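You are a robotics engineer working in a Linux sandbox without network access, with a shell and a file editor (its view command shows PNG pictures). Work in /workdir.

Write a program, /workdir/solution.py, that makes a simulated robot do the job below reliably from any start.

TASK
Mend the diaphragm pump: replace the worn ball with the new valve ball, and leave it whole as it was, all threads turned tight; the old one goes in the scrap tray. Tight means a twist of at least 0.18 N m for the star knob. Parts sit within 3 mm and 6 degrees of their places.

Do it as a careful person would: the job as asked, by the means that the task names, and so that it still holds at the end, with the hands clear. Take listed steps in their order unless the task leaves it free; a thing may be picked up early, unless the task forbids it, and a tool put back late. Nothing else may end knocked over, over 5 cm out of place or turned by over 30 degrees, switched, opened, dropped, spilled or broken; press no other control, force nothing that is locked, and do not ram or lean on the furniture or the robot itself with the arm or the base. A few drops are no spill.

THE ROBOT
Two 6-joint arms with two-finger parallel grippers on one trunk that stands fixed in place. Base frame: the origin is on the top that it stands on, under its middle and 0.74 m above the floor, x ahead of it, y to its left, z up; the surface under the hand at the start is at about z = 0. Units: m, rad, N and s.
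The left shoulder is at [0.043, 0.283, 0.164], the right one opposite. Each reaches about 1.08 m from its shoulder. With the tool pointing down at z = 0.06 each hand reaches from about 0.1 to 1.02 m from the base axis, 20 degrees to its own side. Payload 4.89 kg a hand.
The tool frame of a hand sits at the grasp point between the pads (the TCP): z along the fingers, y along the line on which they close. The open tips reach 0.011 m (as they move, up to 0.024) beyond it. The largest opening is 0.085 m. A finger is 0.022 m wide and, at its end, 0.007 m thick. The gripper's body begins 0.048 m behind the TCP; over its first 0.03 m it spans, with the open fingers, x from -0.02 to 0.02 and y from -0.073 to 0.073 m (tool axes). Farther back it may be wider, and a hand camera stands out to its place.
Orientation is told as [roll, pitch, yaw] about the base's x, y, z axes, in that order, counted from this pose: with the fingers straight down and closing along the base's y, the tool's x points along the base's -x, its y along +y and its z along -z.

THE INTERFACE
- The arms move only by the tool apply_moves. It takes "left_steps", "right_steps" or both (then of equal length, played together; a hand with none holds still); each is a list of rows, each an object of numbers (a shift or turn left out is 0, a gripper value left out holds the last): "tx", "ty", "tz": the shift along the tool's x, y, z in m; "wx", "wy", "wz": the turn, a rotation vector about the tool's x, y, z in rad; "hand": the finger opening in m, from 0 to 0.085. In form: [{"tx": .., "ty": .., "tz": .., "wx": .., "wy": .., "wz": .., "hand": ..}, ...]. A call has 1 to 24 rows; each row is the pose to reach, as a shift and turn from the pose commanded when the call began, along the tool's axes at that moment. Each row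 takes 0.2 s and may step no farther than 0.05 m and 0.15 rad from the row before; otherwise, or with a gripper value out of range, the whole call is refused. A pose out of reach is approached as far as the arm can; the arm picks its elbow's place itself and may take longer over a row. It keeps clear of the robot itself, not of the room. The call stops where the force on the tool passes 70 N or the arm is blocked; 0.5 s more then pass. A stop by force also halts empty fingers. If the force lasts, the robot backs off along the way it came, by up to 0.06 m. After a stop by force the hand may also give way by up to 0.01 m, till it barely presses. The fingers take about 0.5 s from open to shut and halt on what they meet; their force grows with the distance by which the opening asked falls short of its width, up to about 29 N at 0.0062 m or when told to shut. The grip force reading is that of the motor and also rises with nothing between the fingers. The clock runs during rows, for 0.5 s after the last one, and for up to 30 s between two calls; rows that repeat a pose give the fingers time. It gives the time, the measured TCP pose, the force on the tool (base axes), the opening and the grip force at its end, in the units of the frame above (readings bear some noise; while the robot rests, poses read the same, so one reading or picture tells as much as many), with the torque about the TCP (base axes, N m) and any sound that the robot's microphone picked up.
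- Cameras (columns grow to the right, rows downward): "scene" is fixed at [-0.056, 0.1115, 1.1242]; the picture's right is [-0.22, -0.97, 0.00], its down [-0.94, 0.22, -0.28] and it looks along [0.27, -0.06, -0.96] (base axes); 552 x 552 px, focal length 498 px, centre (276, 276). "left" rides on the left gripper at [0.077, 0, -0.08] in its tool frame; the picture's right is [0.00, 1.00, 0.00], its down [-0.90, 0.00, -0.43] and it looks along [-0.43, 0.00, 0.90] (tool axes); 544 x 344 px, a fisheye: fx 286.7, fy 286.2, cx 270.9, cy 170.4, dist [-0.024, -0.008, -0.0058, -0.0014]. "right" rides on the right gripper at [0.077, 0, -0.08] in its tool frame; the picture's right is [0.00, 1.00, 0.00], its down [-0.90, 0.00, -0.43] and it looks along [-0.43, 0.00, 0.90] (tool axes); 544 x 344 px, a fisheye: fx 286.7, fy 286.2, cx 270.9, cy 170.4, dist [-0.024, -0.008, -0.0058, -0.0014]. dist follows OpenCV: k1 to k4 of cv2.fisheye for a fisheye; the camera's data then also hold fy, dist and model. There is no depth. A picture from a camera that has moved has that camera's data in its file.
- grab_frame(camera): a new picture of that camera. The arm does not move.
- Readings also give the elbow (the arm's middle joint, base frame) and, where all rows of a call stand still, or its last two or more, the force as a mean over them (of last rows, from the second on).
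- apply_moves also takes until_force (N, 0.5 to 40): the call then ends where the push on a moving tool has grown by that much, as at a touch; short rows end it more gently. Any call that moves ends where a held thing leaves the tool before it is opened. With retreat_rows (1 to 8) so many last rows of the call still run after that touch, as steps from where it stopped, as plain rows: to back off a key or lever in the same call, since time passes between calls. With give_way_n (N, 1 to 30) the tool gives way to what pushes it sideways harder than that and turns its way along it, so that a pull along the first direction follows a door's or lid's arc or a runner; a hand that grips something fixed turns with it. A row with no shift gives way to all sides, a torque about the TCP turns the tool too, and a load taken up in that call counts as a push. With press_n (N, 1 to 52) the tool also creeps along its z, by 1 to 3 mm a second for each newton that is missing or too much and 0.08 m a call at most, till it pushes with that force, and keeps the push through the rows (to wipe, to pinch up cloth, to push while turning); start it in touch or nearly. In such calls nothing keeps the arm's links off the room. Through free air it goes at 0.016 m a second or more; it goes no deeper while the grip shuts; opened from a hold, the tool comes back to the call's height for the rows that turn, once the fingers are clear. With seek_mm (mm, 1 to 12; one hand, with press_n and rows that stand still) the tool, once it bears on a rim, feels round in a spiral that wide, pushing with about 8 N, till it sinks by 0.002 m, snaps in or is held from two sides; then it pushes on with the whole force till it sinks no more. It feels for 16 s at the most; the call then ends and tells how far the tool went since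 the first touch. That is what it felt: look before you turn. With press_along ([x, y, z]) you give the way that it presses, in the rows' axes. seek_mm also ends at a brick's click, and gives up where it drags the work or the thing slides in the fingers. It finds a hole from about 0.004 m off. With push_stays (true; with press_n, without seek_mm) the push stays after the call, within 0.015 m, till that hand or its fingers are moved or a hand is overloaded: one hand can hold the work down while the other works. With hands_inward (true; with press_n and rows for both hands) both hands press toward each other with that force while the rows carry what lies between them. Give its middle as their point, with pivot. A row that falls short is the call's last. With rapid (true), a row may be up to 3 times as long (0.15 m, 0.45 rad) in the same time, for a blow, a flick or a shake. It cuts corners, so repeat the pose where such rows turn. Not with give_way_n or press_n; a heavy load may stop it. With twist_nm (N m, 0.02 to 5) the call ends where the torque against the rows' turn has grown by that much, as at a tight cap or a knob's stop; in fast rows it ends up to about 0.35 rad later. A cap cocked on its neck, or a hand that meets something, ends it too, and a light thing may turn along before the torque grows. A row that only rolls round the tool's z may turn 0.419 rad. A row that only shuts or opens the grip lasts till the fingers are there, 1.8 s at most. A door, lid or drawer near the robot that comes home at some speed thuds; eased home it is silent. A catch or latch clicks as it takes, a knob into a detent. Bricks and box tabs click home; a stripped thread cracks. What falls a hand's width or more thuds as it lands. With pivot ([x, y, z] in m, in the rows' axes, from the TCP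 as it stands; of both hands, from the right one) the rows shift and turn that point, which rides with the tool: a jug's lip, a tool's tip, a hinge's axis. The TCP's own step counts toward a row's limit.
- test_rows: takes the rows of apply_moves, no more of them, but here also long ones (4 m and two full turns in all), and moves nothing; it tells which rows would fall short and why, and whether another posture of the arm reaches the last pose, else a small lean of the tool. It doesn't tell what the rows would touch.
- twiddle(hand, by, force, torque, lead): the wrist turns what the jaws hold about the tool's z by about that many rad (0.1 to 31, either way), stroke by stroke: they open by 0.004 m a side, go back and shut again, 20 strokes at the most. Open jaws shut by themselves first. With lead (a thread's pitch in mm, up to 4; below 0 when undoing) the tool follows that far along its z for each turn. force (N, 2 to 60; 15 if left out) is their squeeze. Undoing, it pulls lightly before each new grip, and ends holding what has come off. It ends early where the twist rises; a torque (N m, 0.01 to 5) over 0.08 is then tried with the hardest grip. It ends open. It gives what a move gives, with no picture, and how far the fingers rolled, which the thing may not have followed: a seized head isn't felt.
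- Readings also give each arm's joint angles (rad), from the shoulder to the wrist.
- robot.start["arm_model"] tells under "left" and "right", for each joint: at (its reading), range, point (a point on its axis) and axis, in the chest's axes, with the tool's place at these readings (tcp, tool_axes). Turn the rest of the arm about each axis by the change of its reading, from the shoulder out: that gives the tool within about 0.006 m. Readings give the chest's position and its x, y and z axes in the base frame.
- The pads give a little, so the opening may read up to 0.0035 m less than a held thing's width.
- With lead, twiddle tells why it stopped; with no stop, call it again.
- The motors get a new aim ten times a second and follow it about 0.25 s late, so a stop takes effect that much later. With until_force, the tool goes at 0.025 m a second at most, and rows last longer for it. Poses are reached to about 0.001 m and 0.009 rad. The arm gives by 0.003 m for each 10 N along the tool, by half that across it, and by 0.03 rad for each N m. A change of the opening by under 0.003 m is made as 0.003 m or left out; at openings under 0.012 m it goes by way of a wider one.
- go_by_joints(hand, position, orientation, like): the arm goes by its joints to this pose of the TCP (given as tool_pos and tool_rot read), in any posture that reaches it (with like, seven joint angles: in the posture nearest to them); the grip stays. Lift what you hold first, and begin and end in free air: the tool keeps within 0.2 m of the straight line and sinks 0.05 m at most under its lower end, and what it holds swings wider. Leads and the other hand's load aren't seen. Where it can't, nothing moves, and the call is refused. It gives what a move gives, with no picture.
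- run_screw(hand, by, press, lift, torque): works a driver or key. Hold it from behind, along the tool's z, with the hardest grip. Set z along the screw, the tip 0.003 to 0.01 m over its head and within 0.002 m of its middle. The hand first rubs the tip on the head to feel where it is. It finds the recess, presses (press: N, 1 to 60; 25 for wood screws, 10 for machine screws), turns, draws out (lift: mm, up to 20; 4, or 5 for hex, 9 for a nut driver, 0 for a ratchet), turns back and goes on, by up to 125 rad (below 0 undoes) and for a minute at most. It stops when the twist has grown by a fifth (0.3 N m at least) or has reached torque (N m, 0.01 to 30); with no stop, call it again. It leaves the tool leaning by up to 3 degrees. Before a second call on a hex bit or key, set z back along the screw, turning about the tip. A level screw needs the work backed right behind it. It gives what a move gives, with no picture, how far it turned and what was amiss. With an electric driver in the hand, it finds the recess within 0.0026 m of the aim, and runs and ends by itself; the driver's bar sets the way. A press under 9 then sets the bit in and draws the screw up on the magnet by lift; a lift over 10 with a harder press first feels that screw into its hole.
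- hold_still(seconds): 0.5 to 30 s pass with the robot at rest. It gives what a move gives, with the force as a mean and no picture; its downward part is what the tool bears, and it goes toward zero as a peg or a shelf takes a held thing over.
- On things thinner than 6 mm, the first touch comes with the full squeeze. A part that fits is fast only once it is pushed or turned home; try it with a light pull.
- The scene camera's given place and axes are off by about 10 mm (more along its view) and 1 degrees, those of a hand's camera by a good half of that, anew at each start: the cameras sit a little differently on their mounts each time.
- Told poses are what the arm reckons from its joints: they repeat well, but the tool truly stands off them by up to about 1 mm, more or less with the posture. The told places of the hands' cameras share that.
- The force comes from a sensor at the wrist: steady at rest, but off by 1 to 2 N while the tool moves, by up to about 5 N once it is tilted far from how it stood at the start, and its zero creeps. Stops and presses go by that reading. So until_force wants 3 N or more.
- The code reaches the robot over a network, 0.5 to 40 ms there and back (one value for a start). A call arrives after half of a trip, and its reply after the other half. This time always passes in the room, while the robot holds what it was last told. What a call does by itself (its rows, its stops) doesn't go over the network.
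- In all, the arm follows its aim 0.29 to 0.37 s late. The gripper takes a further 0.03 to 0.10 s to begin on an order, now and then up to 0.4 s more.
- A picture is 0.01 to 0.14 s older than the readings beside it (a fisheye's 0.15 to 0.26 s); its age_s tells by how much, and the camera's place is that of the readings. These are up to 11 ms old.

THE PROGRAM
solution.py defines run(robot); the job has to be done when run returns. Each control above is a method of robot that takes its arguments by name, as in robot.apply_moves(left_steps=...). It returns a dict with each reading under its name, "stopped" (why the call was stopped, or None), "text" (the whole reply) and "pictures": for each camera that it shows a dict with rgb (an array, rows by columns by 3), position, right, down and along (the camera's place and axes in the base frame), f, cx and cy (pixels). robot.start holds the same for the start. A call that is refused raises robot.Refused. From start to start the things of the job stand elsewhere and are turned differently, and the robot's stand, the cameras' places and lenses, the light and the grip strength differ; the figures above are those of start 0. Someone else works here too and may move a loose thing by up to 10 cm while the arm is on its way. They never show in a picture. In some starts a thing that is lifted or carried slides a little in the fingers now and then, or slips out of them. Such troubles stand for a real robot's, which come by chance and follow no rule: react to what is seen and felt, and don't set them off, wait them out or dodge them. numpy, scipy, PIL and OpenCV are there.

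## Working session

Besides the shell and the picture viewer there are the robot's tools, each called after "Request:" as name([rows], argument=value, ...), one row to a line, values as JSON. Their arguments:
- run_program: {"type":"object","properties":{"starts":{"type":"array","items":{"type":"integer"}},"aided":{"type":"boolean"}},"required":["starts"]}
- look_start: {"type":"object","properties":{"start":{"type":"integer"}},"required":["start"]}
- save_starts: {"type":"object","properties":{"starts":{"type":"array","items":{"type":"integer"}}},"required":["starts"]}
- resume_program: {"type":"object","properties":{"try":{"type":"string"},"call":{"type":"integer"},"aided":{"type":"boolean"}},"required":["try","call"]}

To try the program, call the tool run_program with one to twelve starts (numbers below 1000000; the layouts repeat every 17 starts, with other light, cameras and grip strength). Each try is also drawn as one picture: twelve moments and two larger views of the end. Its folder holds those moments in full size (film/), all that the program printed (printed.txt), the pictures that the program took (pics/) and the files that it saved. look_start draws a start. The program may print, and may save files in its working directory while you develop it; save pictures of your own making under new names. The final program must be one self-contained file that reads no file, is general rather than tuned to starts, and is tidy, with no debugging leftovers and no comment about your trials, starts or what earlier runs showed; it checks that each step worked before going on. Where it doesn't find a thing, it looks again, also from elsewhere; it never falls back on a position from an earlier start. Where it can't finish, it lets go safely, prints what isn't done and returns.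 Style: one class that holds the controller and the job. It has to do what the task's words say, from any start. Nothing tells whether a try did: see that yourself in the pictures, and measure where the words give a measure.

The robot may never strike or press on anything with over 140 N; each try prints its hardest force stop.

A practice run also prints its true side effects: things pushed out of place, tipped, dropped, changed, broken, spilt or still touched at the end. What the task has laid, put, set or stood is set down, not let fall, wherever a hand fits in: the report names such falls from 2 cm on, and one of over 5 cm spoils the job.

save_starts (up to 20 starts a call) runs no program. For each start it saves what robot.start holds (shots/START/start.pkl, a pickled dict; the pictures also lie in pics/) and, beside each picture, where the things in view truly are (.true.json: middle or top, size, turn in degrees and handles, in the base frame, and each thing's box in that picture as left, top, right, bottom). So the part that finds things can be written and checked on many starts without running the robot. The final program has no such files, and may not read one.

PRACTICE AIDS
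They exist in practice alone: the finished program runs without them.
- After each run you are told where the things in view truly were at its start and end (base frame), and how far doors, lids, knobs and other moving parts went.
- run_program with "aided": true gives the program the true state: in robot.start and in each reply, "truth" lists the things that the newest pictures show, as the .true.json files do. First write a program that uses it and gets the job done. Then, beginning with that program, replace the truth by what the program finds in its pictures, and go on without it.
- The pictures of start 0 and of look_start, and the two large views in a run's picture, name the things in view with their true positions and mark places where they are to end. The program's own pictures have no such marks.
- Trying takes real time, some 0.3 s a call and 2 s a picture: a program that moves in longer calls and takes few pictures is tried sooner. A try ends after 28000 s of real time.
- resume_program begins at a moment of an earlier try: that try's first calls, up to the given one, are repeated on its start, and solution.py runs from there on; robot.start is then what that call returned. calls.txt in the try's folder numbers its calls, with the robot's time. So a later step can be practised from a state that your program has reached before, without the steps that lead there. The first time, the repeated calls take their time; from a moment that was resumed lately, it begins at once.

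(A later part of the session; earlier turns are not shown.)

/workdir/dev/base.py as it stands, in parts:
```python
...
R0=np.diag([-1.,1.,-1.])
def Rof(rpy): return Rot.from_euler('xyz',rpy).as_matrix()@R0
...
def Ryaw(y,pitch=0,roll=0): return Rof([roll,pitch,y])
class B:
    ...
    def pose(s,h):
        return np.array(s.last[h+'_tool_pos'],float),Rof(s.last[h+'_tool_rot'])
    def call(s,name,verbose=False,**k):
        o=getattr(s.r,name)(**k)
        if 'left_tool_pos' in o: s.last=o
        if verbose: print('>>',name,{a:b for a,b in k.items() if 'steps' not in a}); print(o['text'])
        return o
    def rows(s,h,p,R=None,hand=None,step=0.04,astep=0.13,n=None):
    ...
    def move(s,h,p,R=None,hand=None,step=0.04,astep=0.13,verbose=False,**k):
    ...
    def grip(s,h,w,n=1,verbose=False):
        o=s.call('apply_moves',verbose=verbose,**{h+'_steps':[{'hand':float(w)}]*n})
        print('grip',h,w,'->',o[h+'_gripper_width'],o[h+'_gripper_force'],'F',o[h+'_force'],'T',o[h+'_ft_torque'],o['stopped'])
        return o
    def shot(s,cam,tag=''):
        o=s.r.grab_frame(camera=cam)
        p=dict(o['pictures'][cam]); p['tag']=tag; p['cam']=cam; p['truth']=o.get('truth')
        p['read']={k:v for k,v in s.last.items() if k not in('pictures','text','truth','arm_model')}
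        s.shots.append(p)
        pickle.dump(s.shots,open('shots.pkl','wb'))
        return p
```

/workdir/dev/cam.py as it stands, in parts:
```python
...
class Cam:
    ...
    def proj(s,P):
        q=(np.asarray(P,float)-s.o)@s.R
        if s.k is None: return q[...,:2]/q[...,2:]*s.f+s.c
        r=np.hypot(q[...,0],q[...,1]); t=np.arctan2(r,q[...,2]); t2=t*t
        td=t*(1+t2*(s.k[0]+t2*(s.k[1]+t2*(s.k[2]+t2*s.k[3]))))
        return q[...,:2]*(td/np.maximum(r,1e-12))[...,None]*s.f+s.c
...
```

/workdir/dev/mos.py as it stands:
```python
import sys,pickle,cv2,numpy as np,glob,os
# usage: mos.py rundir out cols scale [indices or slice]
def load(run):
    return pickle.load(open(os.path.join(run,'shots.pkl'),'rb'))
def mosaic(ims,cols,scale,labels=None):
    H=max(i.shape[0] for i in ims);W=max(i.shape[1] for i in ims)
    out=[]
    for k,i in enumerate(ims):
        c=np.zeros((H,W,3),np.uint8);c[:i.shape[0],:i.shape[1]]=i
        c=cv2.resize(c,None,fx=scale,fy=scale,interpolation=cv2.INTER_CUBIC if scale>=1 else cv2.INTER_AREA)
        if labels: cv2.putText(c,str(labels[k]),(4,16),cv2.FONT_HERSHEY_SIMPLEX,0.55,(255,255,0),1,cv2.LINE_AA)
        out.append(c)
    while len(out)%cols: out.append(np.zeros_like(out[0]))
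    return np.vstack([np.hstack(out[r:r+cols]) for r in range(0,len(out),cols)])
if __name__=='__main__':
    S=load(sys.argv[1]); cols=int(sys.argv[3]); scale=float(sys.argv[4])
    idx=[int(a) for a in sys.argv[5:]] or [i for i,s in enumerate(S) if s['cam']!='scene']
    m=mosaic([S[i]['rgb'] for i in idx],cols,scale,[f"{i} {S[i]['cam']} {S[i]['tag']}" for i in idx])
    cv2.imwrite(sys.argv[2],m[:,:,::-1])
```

View /workdir/v/a.png

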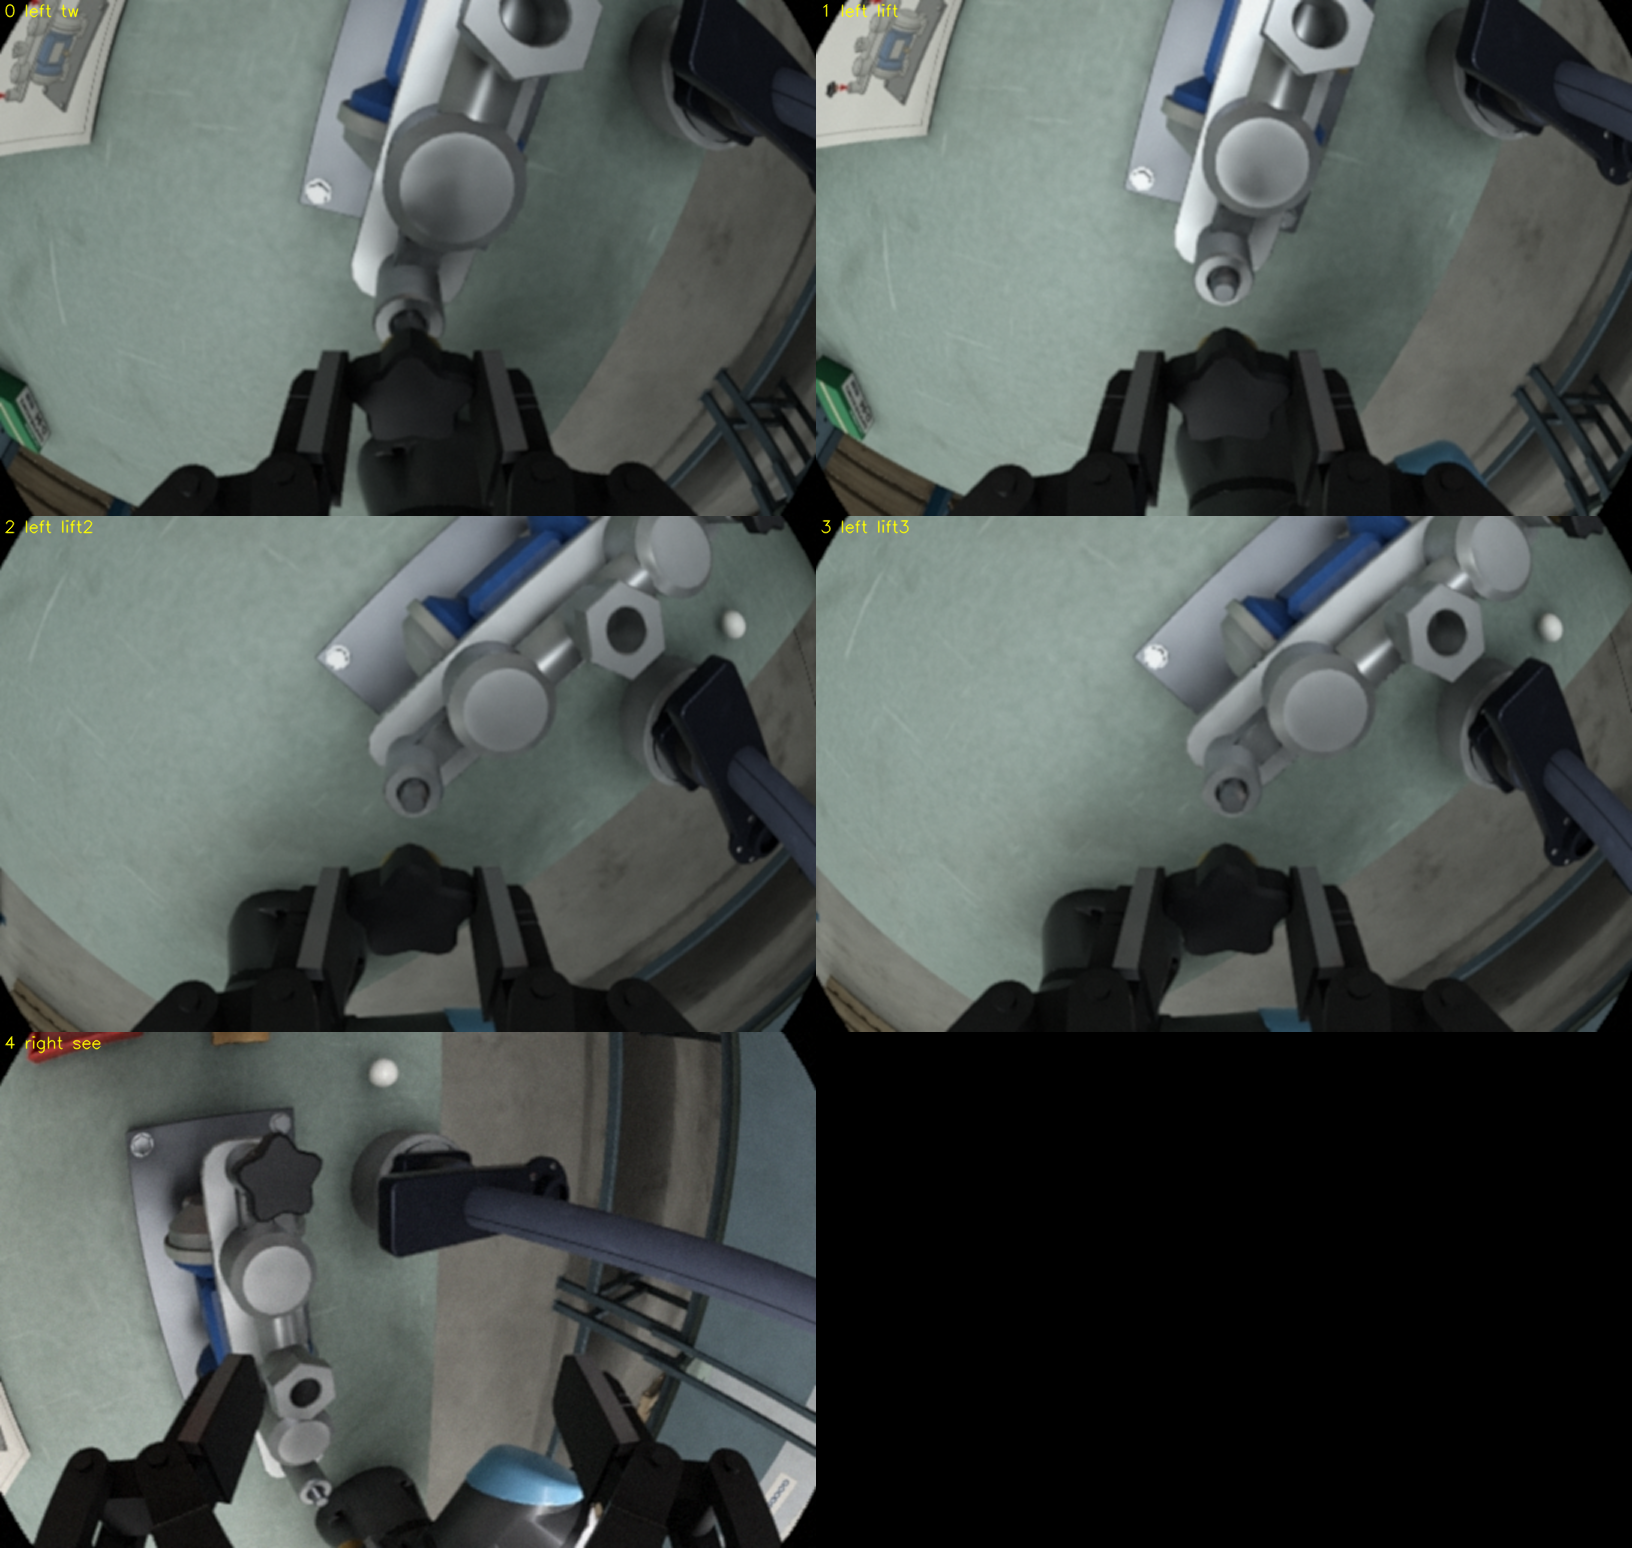

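```bash
cd /workdir; cat >> dev/base.py <<'EOF'
def short(o,h='left'):
    other='right_' if h=='left' else 'left_'
    return ' | '.join(l for l in o['text'].split('\n') if not l.startswith((other,'chest',h+'_elbow')))
def tr(o,skip=('leaflet','scrap tray','ball rest')):
    for t in o.get('truth') or []:
        if t['name'] not in skip and 'carton' not in t['name']: print('    T',t['name'],t.get('centre'),t.get('size'),'yaw',t['yaw'],'tilt',t.get('tilt'),t.get('foot_top_z'))
def yawof(b,h):
    q=b.last[h+'_joint angles']; est=(q[6]-q[0]) if h=='left' else (q[0]-q[6])
    y=b.last[h+'_tool_rot'][2]
    return y+2*np.pi*np.round((est-y)/(2*np.pi))
def turn(b,h,yaw):
    while abs(yawof(b,h)-yaw)>2.5:
        y=yawof(b,h); b.move(h,b.pose(h)[0],Ryaw(y+2.4*np.sign(yaw-y)))
    b.move(h,b.pose(h)[0],Ryaw(yaw))
EOF
cat > dev/e4.py <<'EOF'
def run(robot):
    b=B(robot); h='left'; R=Ryaw(-np.pi/2)
    b.call('hold_still',seconds=0.5)
    turn(b,h,0.0)
    o=robot.test_rows(left_steps=b.rows(h,[0.25,0.25,0.24],Ryaw(0),n=1)+b.rows(h,[0.25,0.25,0.0],Ryaw(0),n=1)); print({k:v for k,v in o.items() if k!='truth'})
    o=robot.test_rows(left_steps=b.rows(h,[0.04,0.21,0.24],Ryaw(0),n=1)+b.rows(h,[0.04,0.21,0.03],Ryaw(0),n=1)); print({k:v for k,v in o.items() if k!='truth'})
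    o=robot.test_rows(left_steps=b.rows(h,[0.3,0.3,0.24],Ryaw(0),n=1)+b.rows(h,[0.3,0.3,0.03],Ryaw(0),n=1)); print({k:v for k,v in o.items() if k!='truth'})
    b.move(h,[0.36,0.30,0.24],Ryaw(0))
    b.move(h,[0.36,0.30,0.045],Ryaw(0)); tr(b.shot(h,'above'))
    o=b.move(h,[0.36,0.30,0.025],Ryaw(0),step=0.0015,until_force=3); tr(b.shot(h,'down'))
    b.grip(h,0.05); tr(b.shot(h,'open'))
    b.move(h,[0.36,0.30,0.08],Ryaw(0)); tr(b.shot(h,'up'))
    # the other hand looks at this one
    b.move(h,[0.30,0.12,0.30],Ryaw(0))
    g='right'
    b.move(g,[0.3,-0.25,0.35],Ryaw(np.pi/2))
    b.move(g,[0.28,-0.08,0.33],Rof([1.15,0,0])@R0@Ryaw(np.pi/2)); b.shot(g,'hand side')
    b.move(h,[0.30,0.12,0.30],Ryaw(-np.pi/2)); b.shot(g,'hand back')
    b.grip(h,0.085); b.shot(g,'hand back open')
    b.grip(h,0.035); b.shot(g,'hand back 35')
    b.move(h,[0.30,0.12,0.30],Ryaw(0));b.move(h,[0.30,0.12,0.30],Ryaw(np.pi/2)); b.shot(g,'hand front')
    b.move(h,[0.35,0.30,0.35],Ryaw(0))
    b.move(g,[0.28,-0.1,0.33],Ryaw(np.pi/2))
    h='right'
    b.move(h,[0.165,-0.048,0.24],Ryaw(np.pi/2),hand=0.05)
    b.move(h,[0.165,-0.048,0.185],Ryaw(np.pi/2)); b.shot(h,'k2')
    # own strokes
    p0=np.array([0.165,-0.048,0.185])
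    for k in range(5):
        room=b.last["right joints allow a turn about the tool's z of"] if "right joints allow a turn about the tool's z of" in b.last else None
        q7=b.last['right_joint angles'][6]
        back=2.7-q7
        n=int(np.ceil(abs(back)/0.41))
        o=b.call('apply_moves',right_steps=[{'wz':back*(i+1)/n} for i in range(n)])
        b.grip(h,0.0)
        n=14; a=-5.4
        o=b.call('apply_moves',right_steps=[{'wz':a*(i+1)/n,'tz':a*(i+1)/n*0.0015/(2*np.pi)} for i in range(n)])
        print(short(o,h)); 
        b.grip(h,0.046); tr(b.shot(h,'stroke'))
    for i in range(3):
        o=b.call('twiddle',hand=h,by=-20.0,force=20,lead=-1.5); print(short(o,h))
        p=b.shot(h,'tw'); tr(p)
        if o['right_gripper_width']<0.04: break
    p,Q=b.pose(h)
    b.move(h,p+[0,0,0.04],Q,step=0.005); tr(b.shot(h,'lift'))
EOF
cat dev/base.py dev/e4.py > solution.py
```

```text
(no output)
```

Request:
resume_program(try="runs/004_start0", call=45, aided=true)

```text
start 0: the program ran to its end; ended at 375 s after 61 calls; force stops 0; side effects: dp knob1 is still touched; picture: runs/005_start0/film.png
truly, at the start (base frame, m): valve ball middle [0.023, -0.101, 0.013], turned 16.0 degrees; outlet manifold middle [0.165, 0.05, 0.149], turned -90.0 degrees; star knob middle [0.165, 0.147, 0.167], turned -90.0 degrees; star knob middle [0.165, -0.049, 0.167], turned -90.0 degrees; scrap tray top [0.26, -0.21, 0.004], turned -90.0 degrees; leaflet middle [0.478, -0.053, 0.133], turned -97.0 degrees
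truly, at the end (base frame, m): valve ball middle [0.023, -0.101, 0.013], turned 16.0 degrees; outlet manifold middle [0.165, 0.05, 0.149], turned -90.0 degrees; star knob middle [0.36, 0.301, 0.011], turned -175.0 degrees; star knob middle [0.165, -0.048, 0.22], turned -164.0 degrees; scrap tray top [0.26, -0.21, 0.004], turned -90.0 degrees; ball rest middle [0.14, -0.205, 0.006], turned -90.0 degrees; scrap tray middle [0.26, -0.21, 0.014], turned -90.0 degrees; leaflet middle [0.478, -0.053, 0.133], turned -97.0 degrees
 0.042, 0.054] yaw -90.0 tilt 0 [0.122, 0.176]
    T star knob [0.36, 0.301, 0.011] [0.033, 0.035, 0.022] yaw -175.0 tilt 0 [0.0, 0.022]
    T star knob [0.165, -0.047, 0.172] [0.033, 0.035, 0.022] yaw 68.0 tilt 0 [0.161, 0.183]
grip right 0.0 -> 0.0339 28.5 F [3.6, -1.5, 0.5] T [0.11, -0.04, 0.04] None
clock: 324.7 | right_tool_pos: [0.1651, -0.0483, 0.1914] | right_tool_rot: [0.002, 0.002, -2.643] | right_force: [0.7, -0.6, 0.8] | right_ft_torque: [0.06, -0.04, -0.01] | right_gripper_width: 0.0336 | right_gripper_force: 29.0 | right_joint angles: [0.942, -0.244, 0.0, 2.189, 1.944, 1.574, -2.698] | right joints allow a turn about the tool's z of: [5.76, -0.349] | stops so far: 1, the hardest at 70 N
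grip right 0.046 -> 0.0464 0.0 F [0.1, -0.1, 0.4] T [0.06, 0.0, 0.02] None
    T valve ball [0.023, -0.101, 0.013] [0.025, 0.025, 0.025] yaw 16.0 tilt 0 [0.0, 0.025]
    T outlet manifold [0.165, 0.05, 0.149] [0.22, 0.042, 0.054] yaw -90.0 tilt 0 [0.122, 0.176]
    T star knob [0.36, 0.301, 0.011] [0.033, 0.035, 0.022] yaw -175.0 tilt 0 [0.0, 0.022]
    T star knob [0.166, -0.048, 0.173] [0.033, 0.035, 0.022] yaw 17.0 tilt 0 [0.162, 0.184]
clock: 372.1 | right_tool_pos: [0.1652, -0.0475, 0.1993] | right_tool_rot: [-0.003, 0.016, -2.649] | right_force: [0.5, -0.2, -0.6] | right_ft_torque: [0.05, 0.05, 0.02] | right_gripper_width: 0.0336 | right_gripper_force: 29.0 | right_joint angles: [0.944, -0.257, 0.0, 2.18, 1.937, 1.574, -2.69] | stops so far: 1, the hardest at 70 N | fingers rolled: -9.425 | strokes: 4 | stopped: it has come off its thread and is still held
    T valve ball [0.023, -0.101, 0.013] [0.025, 0.025, 0.025] yaw 16.0 tilt 0 [0.0, 0.025]
    T outlet manifold [0.165, 0.05, 0.149] [0.22, 0.042, 0.054] yaw -90.0 tilt 0 [0.122, 0.176]
    T star knob [0.36, 0.301, 0.011] [0.033, 0.035, 0.022] yaw -175.0 tilt 0 [0.0, 0.022]
    T star knob [0.165, -0.048, 0.181] [0.033, 0.035, 0.022] yaw -164.0 tilt 0 [0.169, 0.192]
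move right [ 0.1652 -0.0475  0.2393] err [-0.4 -0.3 -0.1] [-0.05  0.1  -0.  ] stop None F [0.2, -0.6, -0.7] w 0.0336 q [0.944, -0.29, 0.0, 2.096, 1.82, 1.574, -2.69] t 374.6
    T valve ball [0.023, -0.101, 0.013] [0.025, 0.025, 0.025] yaw 16.0 tilt 0 [0.0, 0.025]
    T outlet manifold [0.165, 0.05, 0.149] [0.22, 0.042, 0.054] yaw -90.0 tilt 0 [0.122, 0.176]
    T star knob [0.36, 0.301, 0.011] [0.033, 0.035, 0.022] yaw -175.0 tilt 0 [0.0, 0.022]
    T star knob [0.165, -0.048, 0.22] [0.033, 0.035, 0.022] yaw -164.0 tilt 0 [0.209, 0.232]
```

```bash
cd /workdir; cut -c1-420 runs/005_start0/printed.txt | grep -v -E "T valve ball|T outlet"; python3 dev/mos.py runs/005_start0 v/a.png 3 1.0
```

```text
move left [0.1652 0.1473 0.2332] err [-0.1  0.   0.1] [-0.11 -0.    0.29] stop None F [-0.2, 0.1, -0.4] w 0.0344 q [0.724, -0.572, 0.0, 2.26, 1.689, 1.569, 0.73] t 239.6
{'stopped': None, 'text': "left hand would fall short: row 2 (row 2: the arm would meet the robot's body; short by 0.02 m and 0.0 rad; no clear posture reaches the last pose from here; it does with the tool turned by [-0.262, 0.0, 0.0] rad about the base axes)", 'left hand would fall short': "row 2 (row 2: the arm would meet the robot's body; short by 0.02 m and 0.0 rad; no clear posture reaches the last pose from he
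{'stopped': None, 'text': "left hand would fall short: row 2 (row 2: the arm would meet the robot's body; short by 0.034 m and 0.0 rad; no clear posture reaches the last pose from here; it does with the tool turned by [0.192, 0.192, 0.0] rad about the base axes)", 'left hand would fall short': "row 2 (row 2: the arm would meet the robot's body; short by 0.034 m and 0.0 rad; no clear posture reaches the last pose from
{'stopped': None, 'text': 'every row is in reach', 'every row is in reach': '', 'pictures': {}}
move left [0.36 0.3  0.24] err [ 0.5 -0.2 -0.2] [-0.11  0.11  0.11] stop None F [-0.1, 0.0, -0.3] w 0.0344 q [-0.047, -0.469, 0.0, 2.197, 1.726, 1.569, -0.045] t 241.7
move left [0.36  0.3   0.045] err [0.4 0.4 0.3] [ 0.34 -0.23 -0.29] stop None F [0.2, 0.1, 0.1] w 0.0344 q [-0.044, -0.145, 0.0, 2.576, 2.436, 1.576, -0.049] t 243.4
    T star knob [0.36, 0.301, 0.023] [0.033, 0.035, 0.022] yaw -175.0 tilt 1 [0.012, 0.034]
    T star knob [0.165, -0.049, 0.167] [0.033, 0.035, 0.022] yaw -90.0 tilt 0 [0.156, 0.178]
move left [0.36  0.3   0.025] err [0.6 0.4 8.2] [ 0.23 -0.12 -0.29] stop stopped in row 11 (left hand): the force on the tool changed by as much as was asked; the commanded pose now lies on the row's line, as far along as the tool got F [0.1, 0.0, 0.8] w 0.0344 q [-0.045, -0.103, 0.0, 2.592, 2.491, 1.574, -0.051] t 246.1
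    T star knob [0.36, 0.301, 0.011] [0.033, 0.035, 0.022] yaw -175.0 tilt 0 [0.0, 0.022]
    T star knob [0.165, -0.049, 0.167] [0.033, 0.035, 0.022] yaw -90.0 tilt 0 [0.156, 0.178]
grip left 0.05 -> 0.0499 0.0 F [0.6, 0.3, 0.4] T [-0.05, 0.07, 0.02] None
    T star knob [0.36, 0.301, 0.011] [0.033, 0.035, 0.022] yaw -175.0 tilt 0 [0.0, 0.022]
    T star knob [0.165, -0.049, 0.167] [0.033, 0.035, 0.022] yaw -90.0 tilt 0 [0.156, 0.178]
move left [0.36 0.3  0.08] err [-0.4 -0.2  0.3] [-0.29 -0.    0.17] stop None F [0.4, -0.3, -0.9] w 0.0499 q [-0.051, -0.253, 0.0, 2.525, 2.274, 1.566, -0.047] t 248.5
    T star knob [0.36, 0.301, 0.011] [0.033, 0.035, 0.022] yaw -175.0 tilt 0 [0.0, 0.022]
    T star knob [0.165, -0.049, 0.167] [0.033, 0.035, 0.022] yaw -90.0 tilt 0 [0.156, 0.178]
move left [0.3  0.12 0.3 ] err [ 0.3 -0.3  0.3] [0.23 0.12 0.23] stop None F [0.3, 0.5, -0.5] w 0.0499 q [0.541, -0.309, 0.0, 1.948, 1.635, 1.573, 0.546] t 250.8
move right [ 0.3  -0.25  0.35] err [-0.1  0.6 -0.5] [ 0.11 -0.   -0.05] stop None F [0.0, -0.3, 0.1] w 0.0851 q [0.143, -0.557, 0.0, 1.957, 1.4, 1.569, -1.428] t 254.2
move right [ 0.28 -0.08  0.33] err [ 0.1 -0.7  0. ] [-0.11 -0.09 -0.08] stop None F [-0.4, 0.5, 0.0] w 0.0851 q [-0.072, -0.712, 0.0, 2.388, 1.522, 0.428, -1.74] t 256.9
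move left [0.3  0.12 0.3 ] err [ 0.6 -0.3 -0.1] [ 0.23 -0.   -0.3 ] stop None F [0.5, 0.2, -0.5] w 0.0499 q [0.541, -0.311, 0.0, 1.95, 1.639, 1.573, -1.035] t 260.2
grip left 0.085 -> 0.0851 0.1 F [0.8, 0.2, -0.6] T [-0.03, 0.1, 0.0] None
grip left 0.035 -> 0.0347 0.1 F [0.6, 0.1, -0.5] T [-0.02, 0.08, 0.0] None
move left [0.3  0.12 0.3 ] err [ 0.2  0.  -0.5] [-0.4  -0.23  0.11] stop None F [0.4, 0.6, -0.5] w 0.0347 q [0.538, -0.318, 0.0, 1.957, 1.646, 1.567, 0.539] t 266.4
move left [0.3  0.12 0.3 ] err [ 0.1 -0.3  0.4] [0.11 0.17 0.3 ] stop None F [0.1, 0.6, 0.1] w 0.0347 q [0.539, -0.311, 0.0, 1.948, 1.634, 1.571, 2.114] t 269.6
move left [0.35 0.3  0.35] err [0.7 0.4 0. ] [-0.17  0.17 -0.29] stop None F [0.2, 0.4, -0.4] w 0.0347 q [-0.052, -0.499, 0.0, 1.929, 1.426, 1.567, -0.059] t 273.0
move right [ 0.28 -0.1   0.33] err [ 0.9 -0.1  0.3] [0.29 0.   0.01] stop None F [0.2, 0.0, -0.1] w 0.0851 q [0.613, -0.305, 0.0, 1.869, 1.567, 1.566, -0.96] t 275.4
move right [ 0.165 -0.048  0.24 ] err [-0.9 -0.3 -0.6] [0.   0.   0.01] stop None F [0.3, -0.2, 0.4] w 0.0504 q [0.944, -0.284, 0.0, 2.089, 1.805, 1.571, -0.628] t 276.9
move right [ 0.165 -0.048  0.185] err [0.2 0.1 0.5] [0.11 0.11 0.01] stop None F [-0.3, 0.0, 0.5] w 0.0504 q [0.939, -0.237, 0.0, 2.199, 1.963, 1.569, -0.632] t 278.0
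grip right 0.0 -> 0.0339 29.0 F [2.8, -0.6, 1.1] T [0.05, -0.43, 0.02] None
clock: 285.8 | right_tool_pos: [0.1655, -0.0482, 0.1869] | right_tool_rot: [0.002, 0.002, -2.643] | right_force: [1.4, 0.3, 0.0] | right_ft_torque: [-0.05, -0.04, -0.03] | right_gripper_width: 0.0339 | right_gripper_force: 28.2 | right_joint angles: [0.941, -0.239, 0.0, 2.197, 1.958, 1.573, -2.698] | right joints allow a turn about the tool's z of: [5.76, -0.349] | stops so far: 1, the hardest at 70 N
grip right 0.046 -> 0.0464 0.0 F [0.0, -0.3, 0.3] T [0.06, -0.02, 0.01] None
    T star knob [0.36, 0.301, 0.011] [0.033, 0.035, 0.022] yaw -175.0 tilt 0 [0.0, 0.022]
    T star knob [0.164, -0.049, 0.168] [0.033, 0.035, 0.022] yaw -140.0 tilt 0 [0.157, 0.179]
grip right 0.0 -> 0.0344 29.0 F [-0.3, -0.2, 0.6] T [0.05, -0.07, 0.03] None
clock: 296.0 | right_tool_pos: [0.1648, -0.0481, 0.188] | right_tool_rot: [-0.002, 0.003, -2.643] | right_force: [1.0, -1.7, 0.6] | right_ft_torque: [0.27, 0.02, -0.02] | right_gripper_width: 0.0344 | right_gripper_force: 28.6 | right_joint angles: [0.941, -0.243, 0.0, 2.197, 1.958, 1.571, -2.7] | right joints allow a turn about the tool's z of: [5.76, -0.349] | stops so far: 1, the hardest at 70 N
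grip right 0.046 -> 0.0461 0.1 F [0.0, -0.1, 0.3] T [0.03, -0.01, 0.01] None
    T star knob [0.36, 0.301, 0.011] [0.033, 0.035, 0.022] yaw -175.0 tilt 0 [0.0, 0.022]
    T star knob [0.164, -0.048, 0.17] [0.033, 0.035, 0.022] yaw 169.0 tilt 0 [0.159, 0.181]
grip right 0.0 -> 0.0328 28.8 F [-1.2, -0.1, 1.0] T [0.12, -0.03, 0.04] None
clock: 305.2 | right_tool_pos: [0.1645, -0.0474, 0.1892] | right_tool_rot: [-0.005, -0.002, -2.639] | right_force: [-2.6, 4.4, 0.3] | right_ft_torque: [0.23, -0.03, 0.01] | right_gripper_width: 0.0328 | right_gripper_force: 29.0 | right_joint angles: [0.939, -0.241, 0.0, 2.192, 1.951, 1.566, -2.705] | right joints allow a turn about the tool's z of: [5.76, -0.349] | stops so far: 1, the hardest at 70 N
grip right 0.046 -> 0.0464 0.0 F [0.0, -0.3, -0.1] T [0.07, -0.02, 0.03] None
    T star knob [0.36, 0.301, 0.011] [0.033, 0.035, 0.022] yaw -175.0 tilt 0 [0.0, 0.022]
    T star knob [0.165, -0.047, 0.171] [0.033, 0.035, 0.022] yaw 119.0 tilt 0 [0.16, 0.182]
grip right 0.0 -> 0.0344 28.6 F [0.7, -0.3, 1.2] T [0.05, 0.0, 0.01] None
clock: 314.8 | right_tool_pos: [0.1654, -0.048, 0.1902] | right_tool_rot: [-0.002, 0.0, -2.653] | right_force: [0.4, -0.6, 0.8] | right_ft_torque: [0.24, -0.03, -0.01] | right_gripper_width: 0.0344 | right_gripper_force: 28.7 | right_joint angles: [0.939, -0.243, 0.0, 2.19, 1.948, 1.569, -2.69] | right joints allow a turn about the tool's z of: [5.76, -0.349] | stops so far: 1, the hardest at 70 N
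grip right 0.046 -> 0.0461 0.2 F [0.0, 0.0, 0.5] T [0.03, -0.01, 0.03] None
    T star knob [0.36, 0.301, 0.011] [0.033, 0.035, 0.022] yaw -175.0 tilt 0 [0.0, 0.022]
    T star knob [0.165, -0.047, 0.172] [0.033, 0.035, 0.022] yaw 68.0 tilt 0 [0.161, 0.183]
grip right 0.0 -> 0.0339 28.5 F [3.6, -1.5, 0.5] T [0.11, -0.04, 0.04] None
clock: 324.7 | right_tool_pos: [0.1651, -0.0483, 0.1914] | right_tool_rot: [0.002, 0.002, -2.643] | right_force: [0.7, -0.6, 0.8] | right_ft_torque: [0.06, -0.04, -0.01] | right_gripper_width: 0.0336 | right_gripper_force: 29.0 | right_joint angles: [0.942, -0.244, 0.0, 2.189, 1.944, 1.574, -2.698] | right joints allow a turn about the tool's z of: [5.76, -0.349] | stops so far: 1, the hardest at 70 N
grip right 0.046 -> 0.0464 0.0 F [0.1, -0.1, 0.4] T [0.06, 0.0, 0.02] None
    T star knob [0.36, 0.301, 0.011] [0.033, 0.035, 0.022] yaw -175.0 tilt 0 [0.0, 0.022]
    T star knob [0.166, -0.048, 0.173] [0.033, 0.035, 0.022] yaw 17.0 tilt 0 [0.162, 0.184]
clock: 372.1 | right_tool_pos: [0.1652, -0.0475, 0.1993] | right_tool_rot: [-0.003, 0.016, -2.649] | right_force: [0.5, -0.2, -0.6] | right_ft_torque: [0.05, 0.05, 0.02] | right_gripper_width: 0.0336 | right_gripper_force: 29.0 | right_joint angles: [0.944, -0.257, 0.0, 2.18, 1.937, 1.574, -2.69] | stops so far: 1, the hardest at 70 N | fingers rolled: -9.425 | strokes: 4 | stopped: it has come off its thread and is 
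    T star knob [0.36, 0.301, 0.011] [0.033, 0.035, 0.022] yaw -175.0 tilt 0 [0.0, 0.022]
    T star knob [0.165, -0.048, 0.181] [0.033, 0.035, 0.022] yaw -164.0 tilt 0 [0.169, 0.192]
move right [ 0.1652 -0.0475  0.2393] err [-0.4 -0.3 -0.1] [-0.05  0.1  -0.  ] stop None F [0.2, -0.6, -0.7] w 0.0336 q [0.944, -0.29, 0.0, 2.096, 1.82, 1.574, -2.69] t 374.6
    T star knob [0.36, 0.301, 0.011] [0.033, 0.035, 0.022] yaw -175.0 tilt 0 [0.0, 0.022]
    T star knob [0.165, -0.048, 0.22] [0.033, 0.035, 0.022] yaw -164.0 tilt 0 [0.209, 0.232]
```

View /workdir/v/a.png

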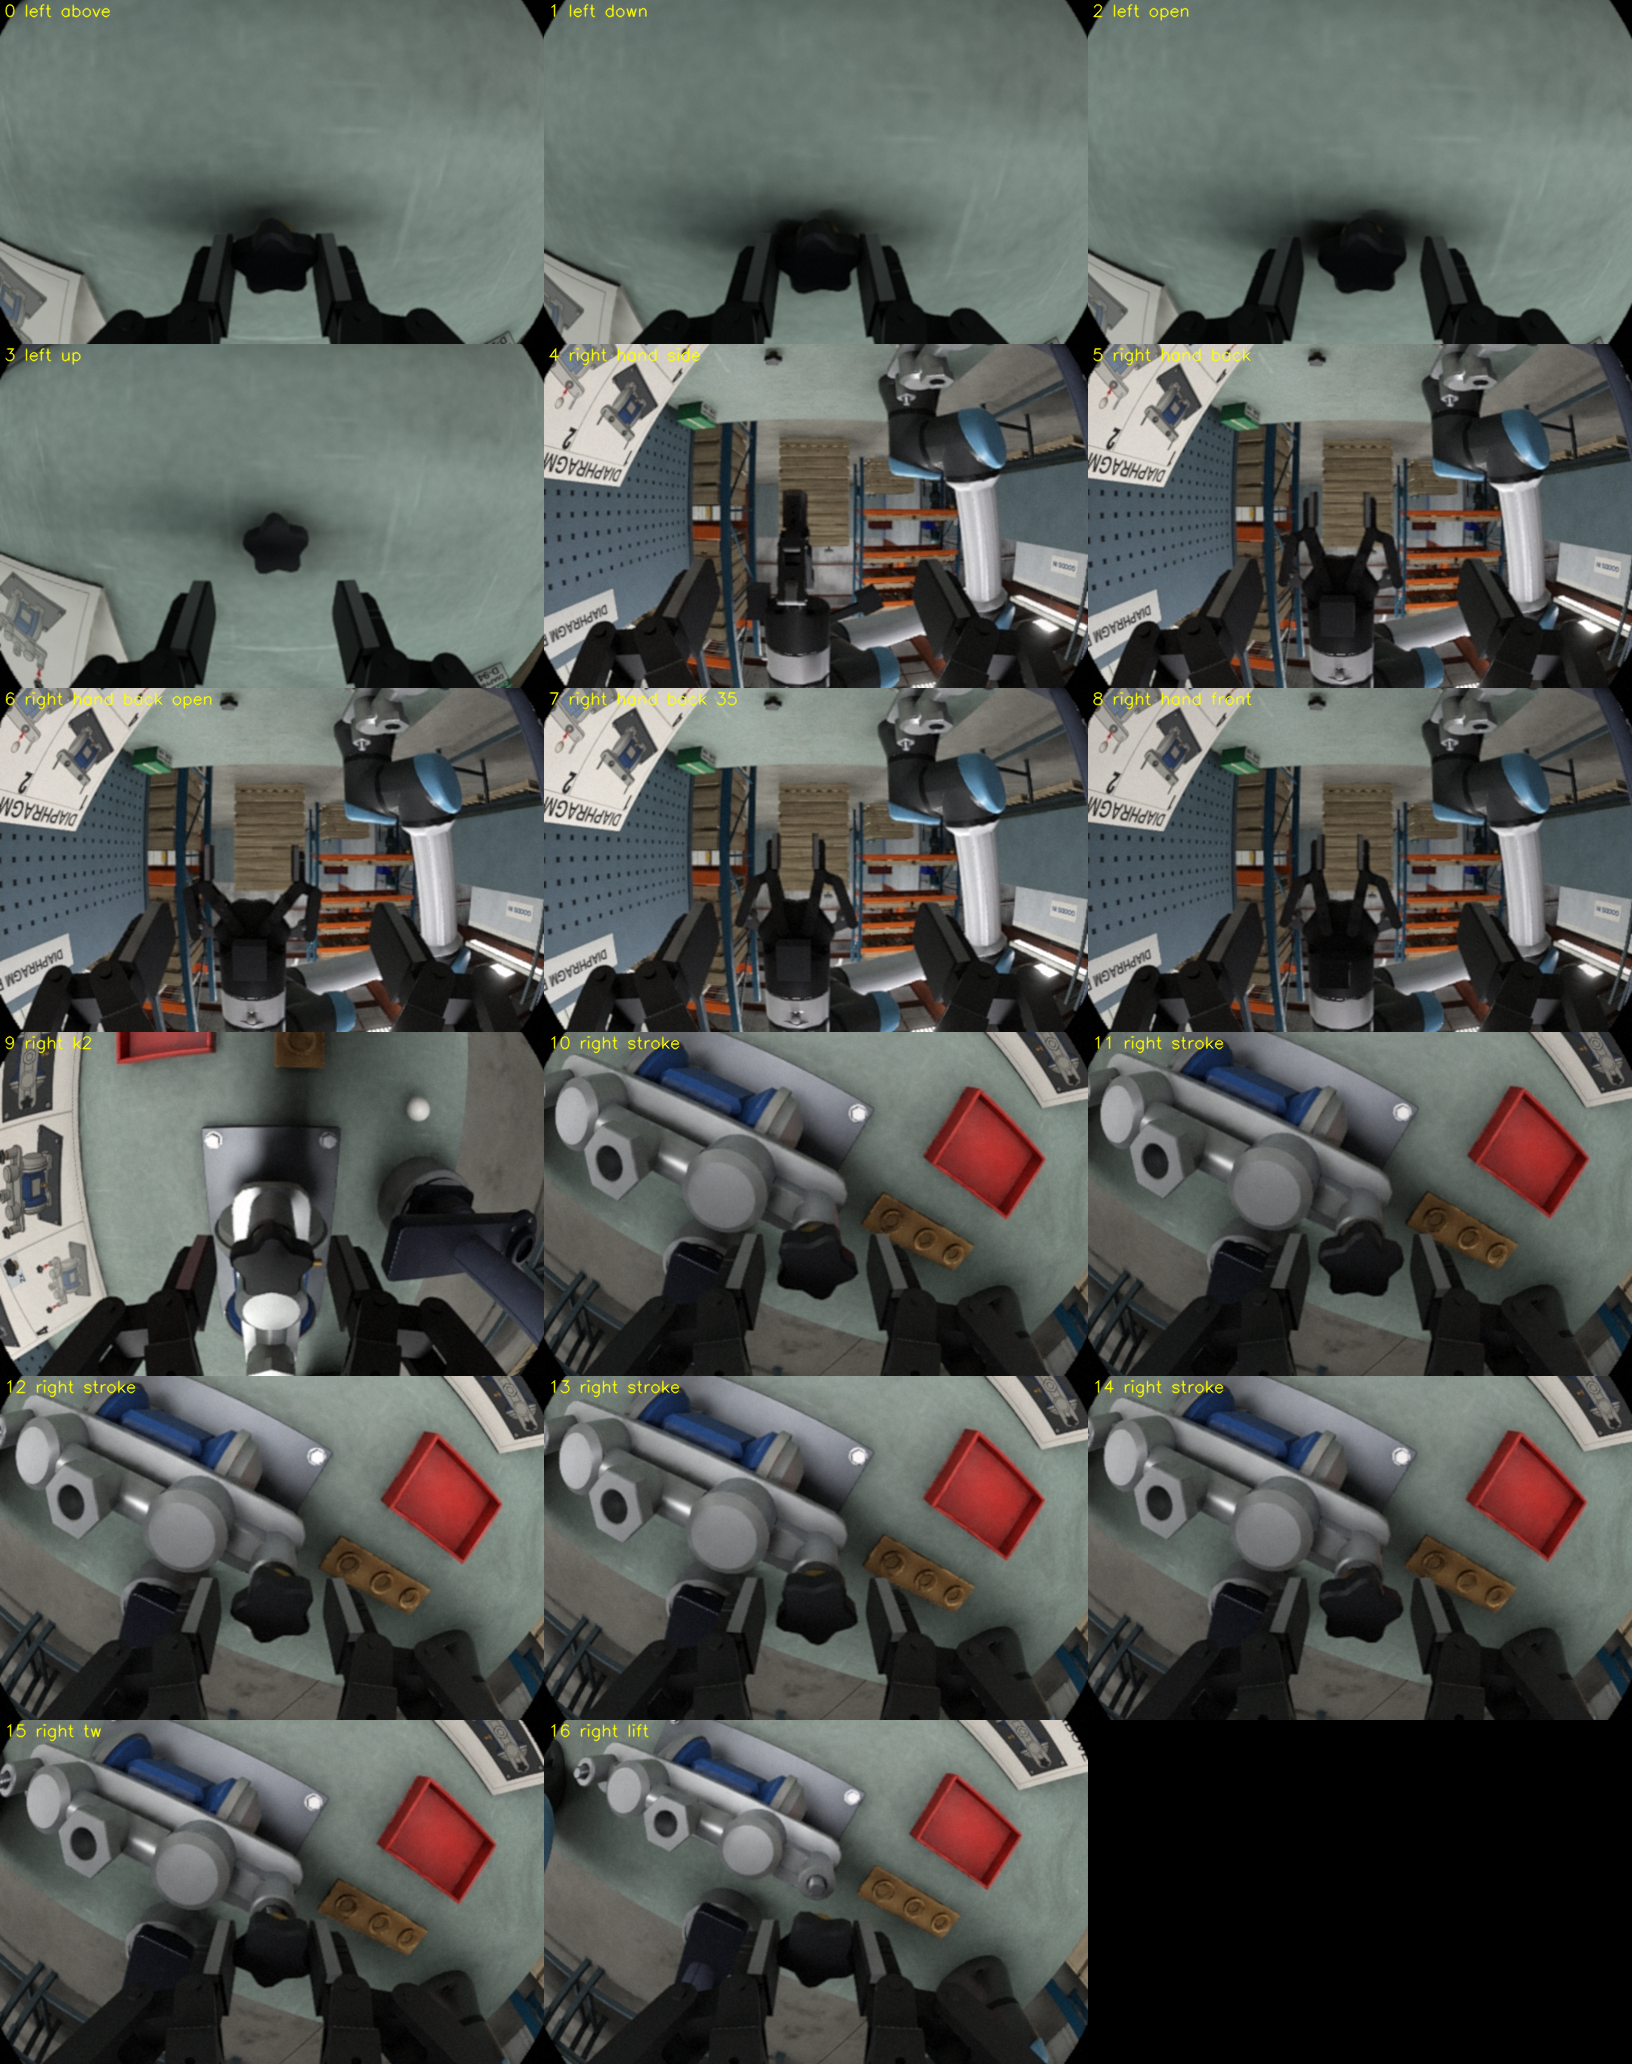

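```bash
cd /workdir; tail -3 runs/005_start0/calls.txt; python3 -c "
import sys; sys.path.insert(0,'dev')
from cam import *; from mos import *
S=load('runs/005_start0')
out=[]
for i in (4,6,7):
    c=Cam(S[i]); p=S[i]['read']['left_tool_pos']
    xs=np.arange(-0.11,0.11,0.0005); zs=np.arange(0.18,-0.04,-0.0005)
    Z,X=np.meshgrid(zs,xs,indexing='ij')
    uv=c.proj(np.stack([X+p[0],np.full_like(X,p[1]),Z+p[2]],-1)).astype(np.float32)
    im=cv2.remap(c.rgb,uv[...,0],uv[...,1],cv2.INTER_CUBIC); im=(255*(im/255.)**0.5).astype(np.uint8)
    for k in range(-10,11,2):
        u=int((k*0.01+0.11)/0.0005); cv2.line(im,(u,0),(u,440),(0,255,255) if k else (255,0,0),1); cv2.putText(im,str(k),(u+1,435),0,0.35,(255,255,0))
    for k in range(-2,18,2):
        v=int((0.18-k*0.01)/0.0005); cv2.line(im,(0,v),(440,v),(0,255,255) if k else (255,0,0),1); cv2.putText(im,str(k),(0,v-2),0,0.35,(255,255,0))
    out.append(im)
cv2.imwrite('v/a.png',np.hstack(out)[:,:,::-1])
"
cat > dev/e5.py <<'EOF'
def run(robot):
    b=B(robot); h='right'
    b.call('hold_still',seconds=0.5)
    turn(b,h,np.pi/2)
    b.move(h,[0.28,-0.09,0.24]); b.move(h,[0.28,-0.09,0.045])
    o=b.move(h,[0.28,-0.09,0.015],step=0.0015,until_force=3)
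    b.grip(h,0.05); b.move(h,[0.28,-0.09,0.1]); b.shot(h,'knob'); b.move(h,[0.28,-0.2,0.3])
    h='left'; R=Ryaw(-np.pi/2)
    b.move(h,[0.165,0.05,0.30],R,hand=0.055); b.shot(h,'noknobs')
    b.move(h,[0.165,0.05,0.22],R); b.shot(h,'noknobs')
    b.move(h,[0.165,0.05,0.178],R); b.shot(h,'pre')
    b.grip(h,0.0); tr(b.shot(h,'grip'))
    for z in (0.183,0.2,0.24):
        b.move(h,[0.165,0.05,z],R,step=0.004); o=b.call('hold_still',seconds=1); print(short(o,h)); tr(b.shot(h,'lift'))
    b.move(h,[0.30,0.20,0.24],R); b.shot(h,'carry')
    b.move(h,[0.32,0.26,0.07],R); b.shot(h,'carry')
    o=b.move(h,[0.32,0.26,0.05],step=0.0015,until_force=3)
    b.grip(h,0.055); tr(b.shot(h,'set'))
    b.move(h,[0.32,0.26,0.12],R); b.shot(h,'up')
    b.move(h,[0.32,0.26,0.25],R); b.shot(h,'up')
    b.move(h,[0.165,0.05,0.26],Ryaw(0)); tr(b.shot(h,'balls'))
    b.move(h,[0.165,0.05,0.2],Ryaw(0)); b.shot(h,'balls')
    b.move(h,[0.165,0.102,0.19],Ryaw(0)); b.shot(h,'balls')
    b.move(h,[0.165,-0.002,0.19],Ryaw(0)); b.shot(h,'balls')
    b.move(h,[0.165,-0.002,0.25],Ryaw(0)); b.move(h,[0.165,0.05,0.25],Ryaw(-np.pi/2)); b.shot(h,'balls')
    b.move(h,[0.165,0.05,0.21],Ryaw(-np.pi*0.99)); tr(b.shot(h,'balls')); b.shot('scene')
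EOF
cat dev/base.py dev/e5.py > solution.py
```

```text
104 372.1 s grab_frame
105 374.6 s apply_moves
106 374.6 s grab_frame
```

View /workdir/v/a.png

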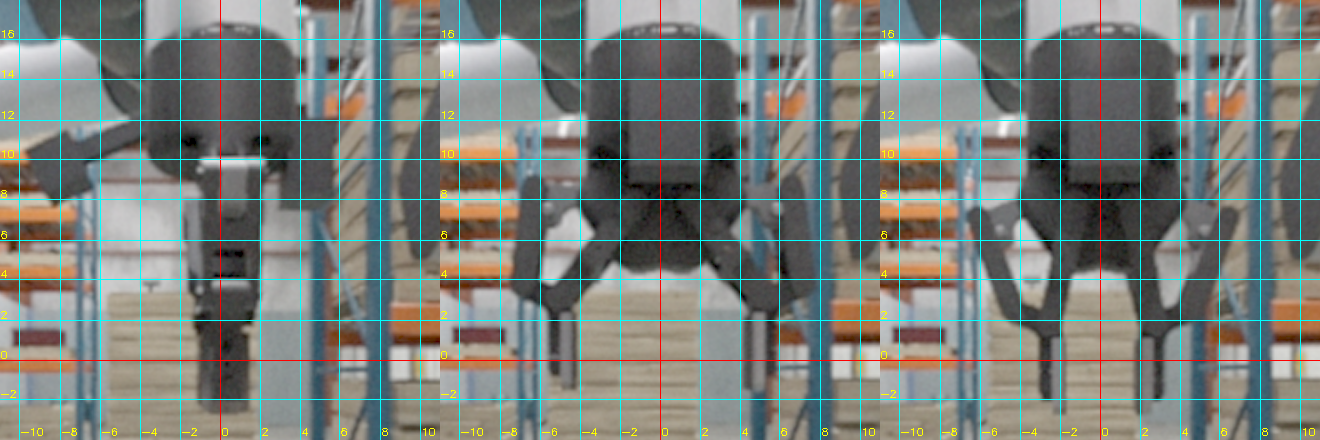

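Request:
resume_program(try="runs/005_start0", call=105, aided=true)

```text
start 0: the program ran to its end; ended at 433 s after 51 calls; force stops 0; side effects: none; picture: runs/006_start0/film.png
truly, at the start (base frame, m): valve ball middle [0.023, -0.101, 0.013], turned 16.0 degrees; outlet manifold middle [0.165, 0.05, 0.149], turned -90.0 degrees; star knob middle [0.165, 0.147, 0.167], turned -90.0 degrees; star knob middle [0.165, -0.049, 0.167], turned -90.0 degrees; scrap tray top [0.26, -0.21, 0.004], turned -90.0 degrees; leaflet middle [0.478, -0.053, 0.133], turned -97.0 degrees
truly, at the end (base frame, m): valve ball middle [0.165, 0.1, 0.133], turned -90.0 degrees; valve ball middle [0.023, -0.101, 0.013], turned 16.0 degrees; outlet manifold middle [0.32, 0.26, 0.027], turned -90.0 degrees; star knob middle [0.36, 0.301, 0.011], turned -179.0 degrees; star knob middle [0.279, -0.088, 0.011], turned 77.0 degrees; worn ball middle [0.165, 0.0, 0.133], turned -90.0 degrees; scrap tray top [0.26, -0.21, 0.004], turned -90.0 degrees; scrap tray middle [0.26, -0.21, 0.014], turned -90.0 degrees; leaflet middle [0.478, -0.053, 0.133], turned -97.0 degrees; ball rest middle [0.14, -0.205, 0.006], turned -90.0 degrees
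 0.0, -0.4] w 0.0557 q [0.093, -0.405, 0.0, 2.491, 2.086, 1.567, -1.478] t 416.7
move left [0.32 0.26 0.25] err [0.  0.4 0. ] [-0.17  0.06  0.5 ] stop None F [0.1, 0.7, -0.1] w 0.0557 q [0.093, -0.534, 0.0, 2.201, 1.667, 1.567, -1.47] t 418.3
move left [0.165 0.05  0.26 ] err [-0.5 -0.1 -0.9] [ 0.23  0.11 -0.  ] stop None F [0.2, 0.8, 0.1] w 0.0557 q [0.941, -0.297, 0.0, 2.046, 1.745, 1.573, 0.939] t 421.6
    T valve ball [0.165, 0.1, 0.133] [0.025, 0.025, 0.025] yaw -90.0 tilt 0 [0.12, 0.145]
    T valve ball [0.023, -0.101, 0.013] [0.025, 0.025, 0.025] yaw 16.0 tilt 0 [0.0, 0.025]
    T outlet manifold [0.32, 0.26, 0.027] [0.22, 0.042, 0.054] yaw -90.0 tilt 0 [0.0, 0.054]
    T star knob [0.36, 0.301, 0.011] [0.033, 0.035, 0.022] yaw -179.0 tilt 0 [0.0, 0.022]
    T star knob [0.279, -0.088, 0.011] [0.033, 0.035, 0.022] yaw 77.0 tilt 0 [0.0, 0.022]
    T worn ball [0.165, 0.0, 0.133] [0.025, 0.025, 0.025] yaw -90.0 tilt 0 [0.12, 0.145]
move left [0.165 0.05  0.2  ] err [-0.5 -0.1  0.2] [ 0.23  0.23 -0.06] stop None F [0.4, 0.4, 0.5] w 0.0557 q [0.939, -0.255, 0.0, 2.171, 1.913, 1.571, 0.937] t 422.7
move left [0.165 0.102 0.19 ] err [ 0.9  0.3 -0.2] [-0.17 -0.29 -0.12] stop None F [0.1, 0.0, 0.4] w 0.0557 q [0.84, -0.401, 0.0, 2.293, 1.899, 1.573, 0.838] t 423.8
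move left [ 0.165 -0.002  0.19 ] err [-0.7  0.   0.2] [ 0.    0.23 -0.11] stop None F [0.3, 0.4, 0.0] w 0.0557 q [1.014, -0.11, 0.0, 2.084, 1.972, 1.569, 1.012] t 425.1
move left [ 0.165 -0.002  0.25 ] err [ 0.2  0.  -0.3] [-0.29 -0.29 -0.12] stop None F [0.3, 0.5, 0.0] w 0.0557 q [1.014, -0.162, 0.0, 1.972, 1.817, 1.573, 1.014] t 426.3
move left [0.165 0.05  0.25 ] err [-0.4 -0.2  0.5] [0.11 0.   0.27] stop None F [0.3, 0.0, 0.3] w 0.0557 q [0.939, -0.293, 0.0, 2.065, 1.77, 1.571, -0.625] t 429.6
move left [0.165 0.05  0.21 ] err [-0.2 -0.1  0. ] [ 0.11  0.12 -0.05] stop None F [0.4, 1.0, 0.9] w 0.0557 q [0.939, -0.265, 0.0, 2.152, 1.885, 1.571, -2.171] t 432.7
    T valve ball [0.165, 0.1, 0.133] [0.025, 0.025, 0.025] yaw -90.0 tilt 0 [0.12, 0.145]
    T valve ball [0.023, -0.101, 0.013] [0.025, 0.025, 0.025] yaw 16.0 tilt 0 [0.0, 0.025]
    T outlet manifold [0.32, 0.26, 0.027] [0.22, 0.042, 0.054] yaw -90.0 tilt 0 [0.0, 0.054]
    T star knob [0.36, 0.301, 0.011] [0.033, 0.035, 0.022] yaw -179.0 tilt 0 [0.0, 0.022]
    T star knob [0.279, -0.088, 0.011] [0.033, 0.035, 0.022] yaw 77.0 tilt 0 [0.0, 0.022]
    T worn ball [0.165, 0.0, 0.133] [0.025, 0.025, 0.025] yaw -90.0 tilt 0 [0.12, 0.145]
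```

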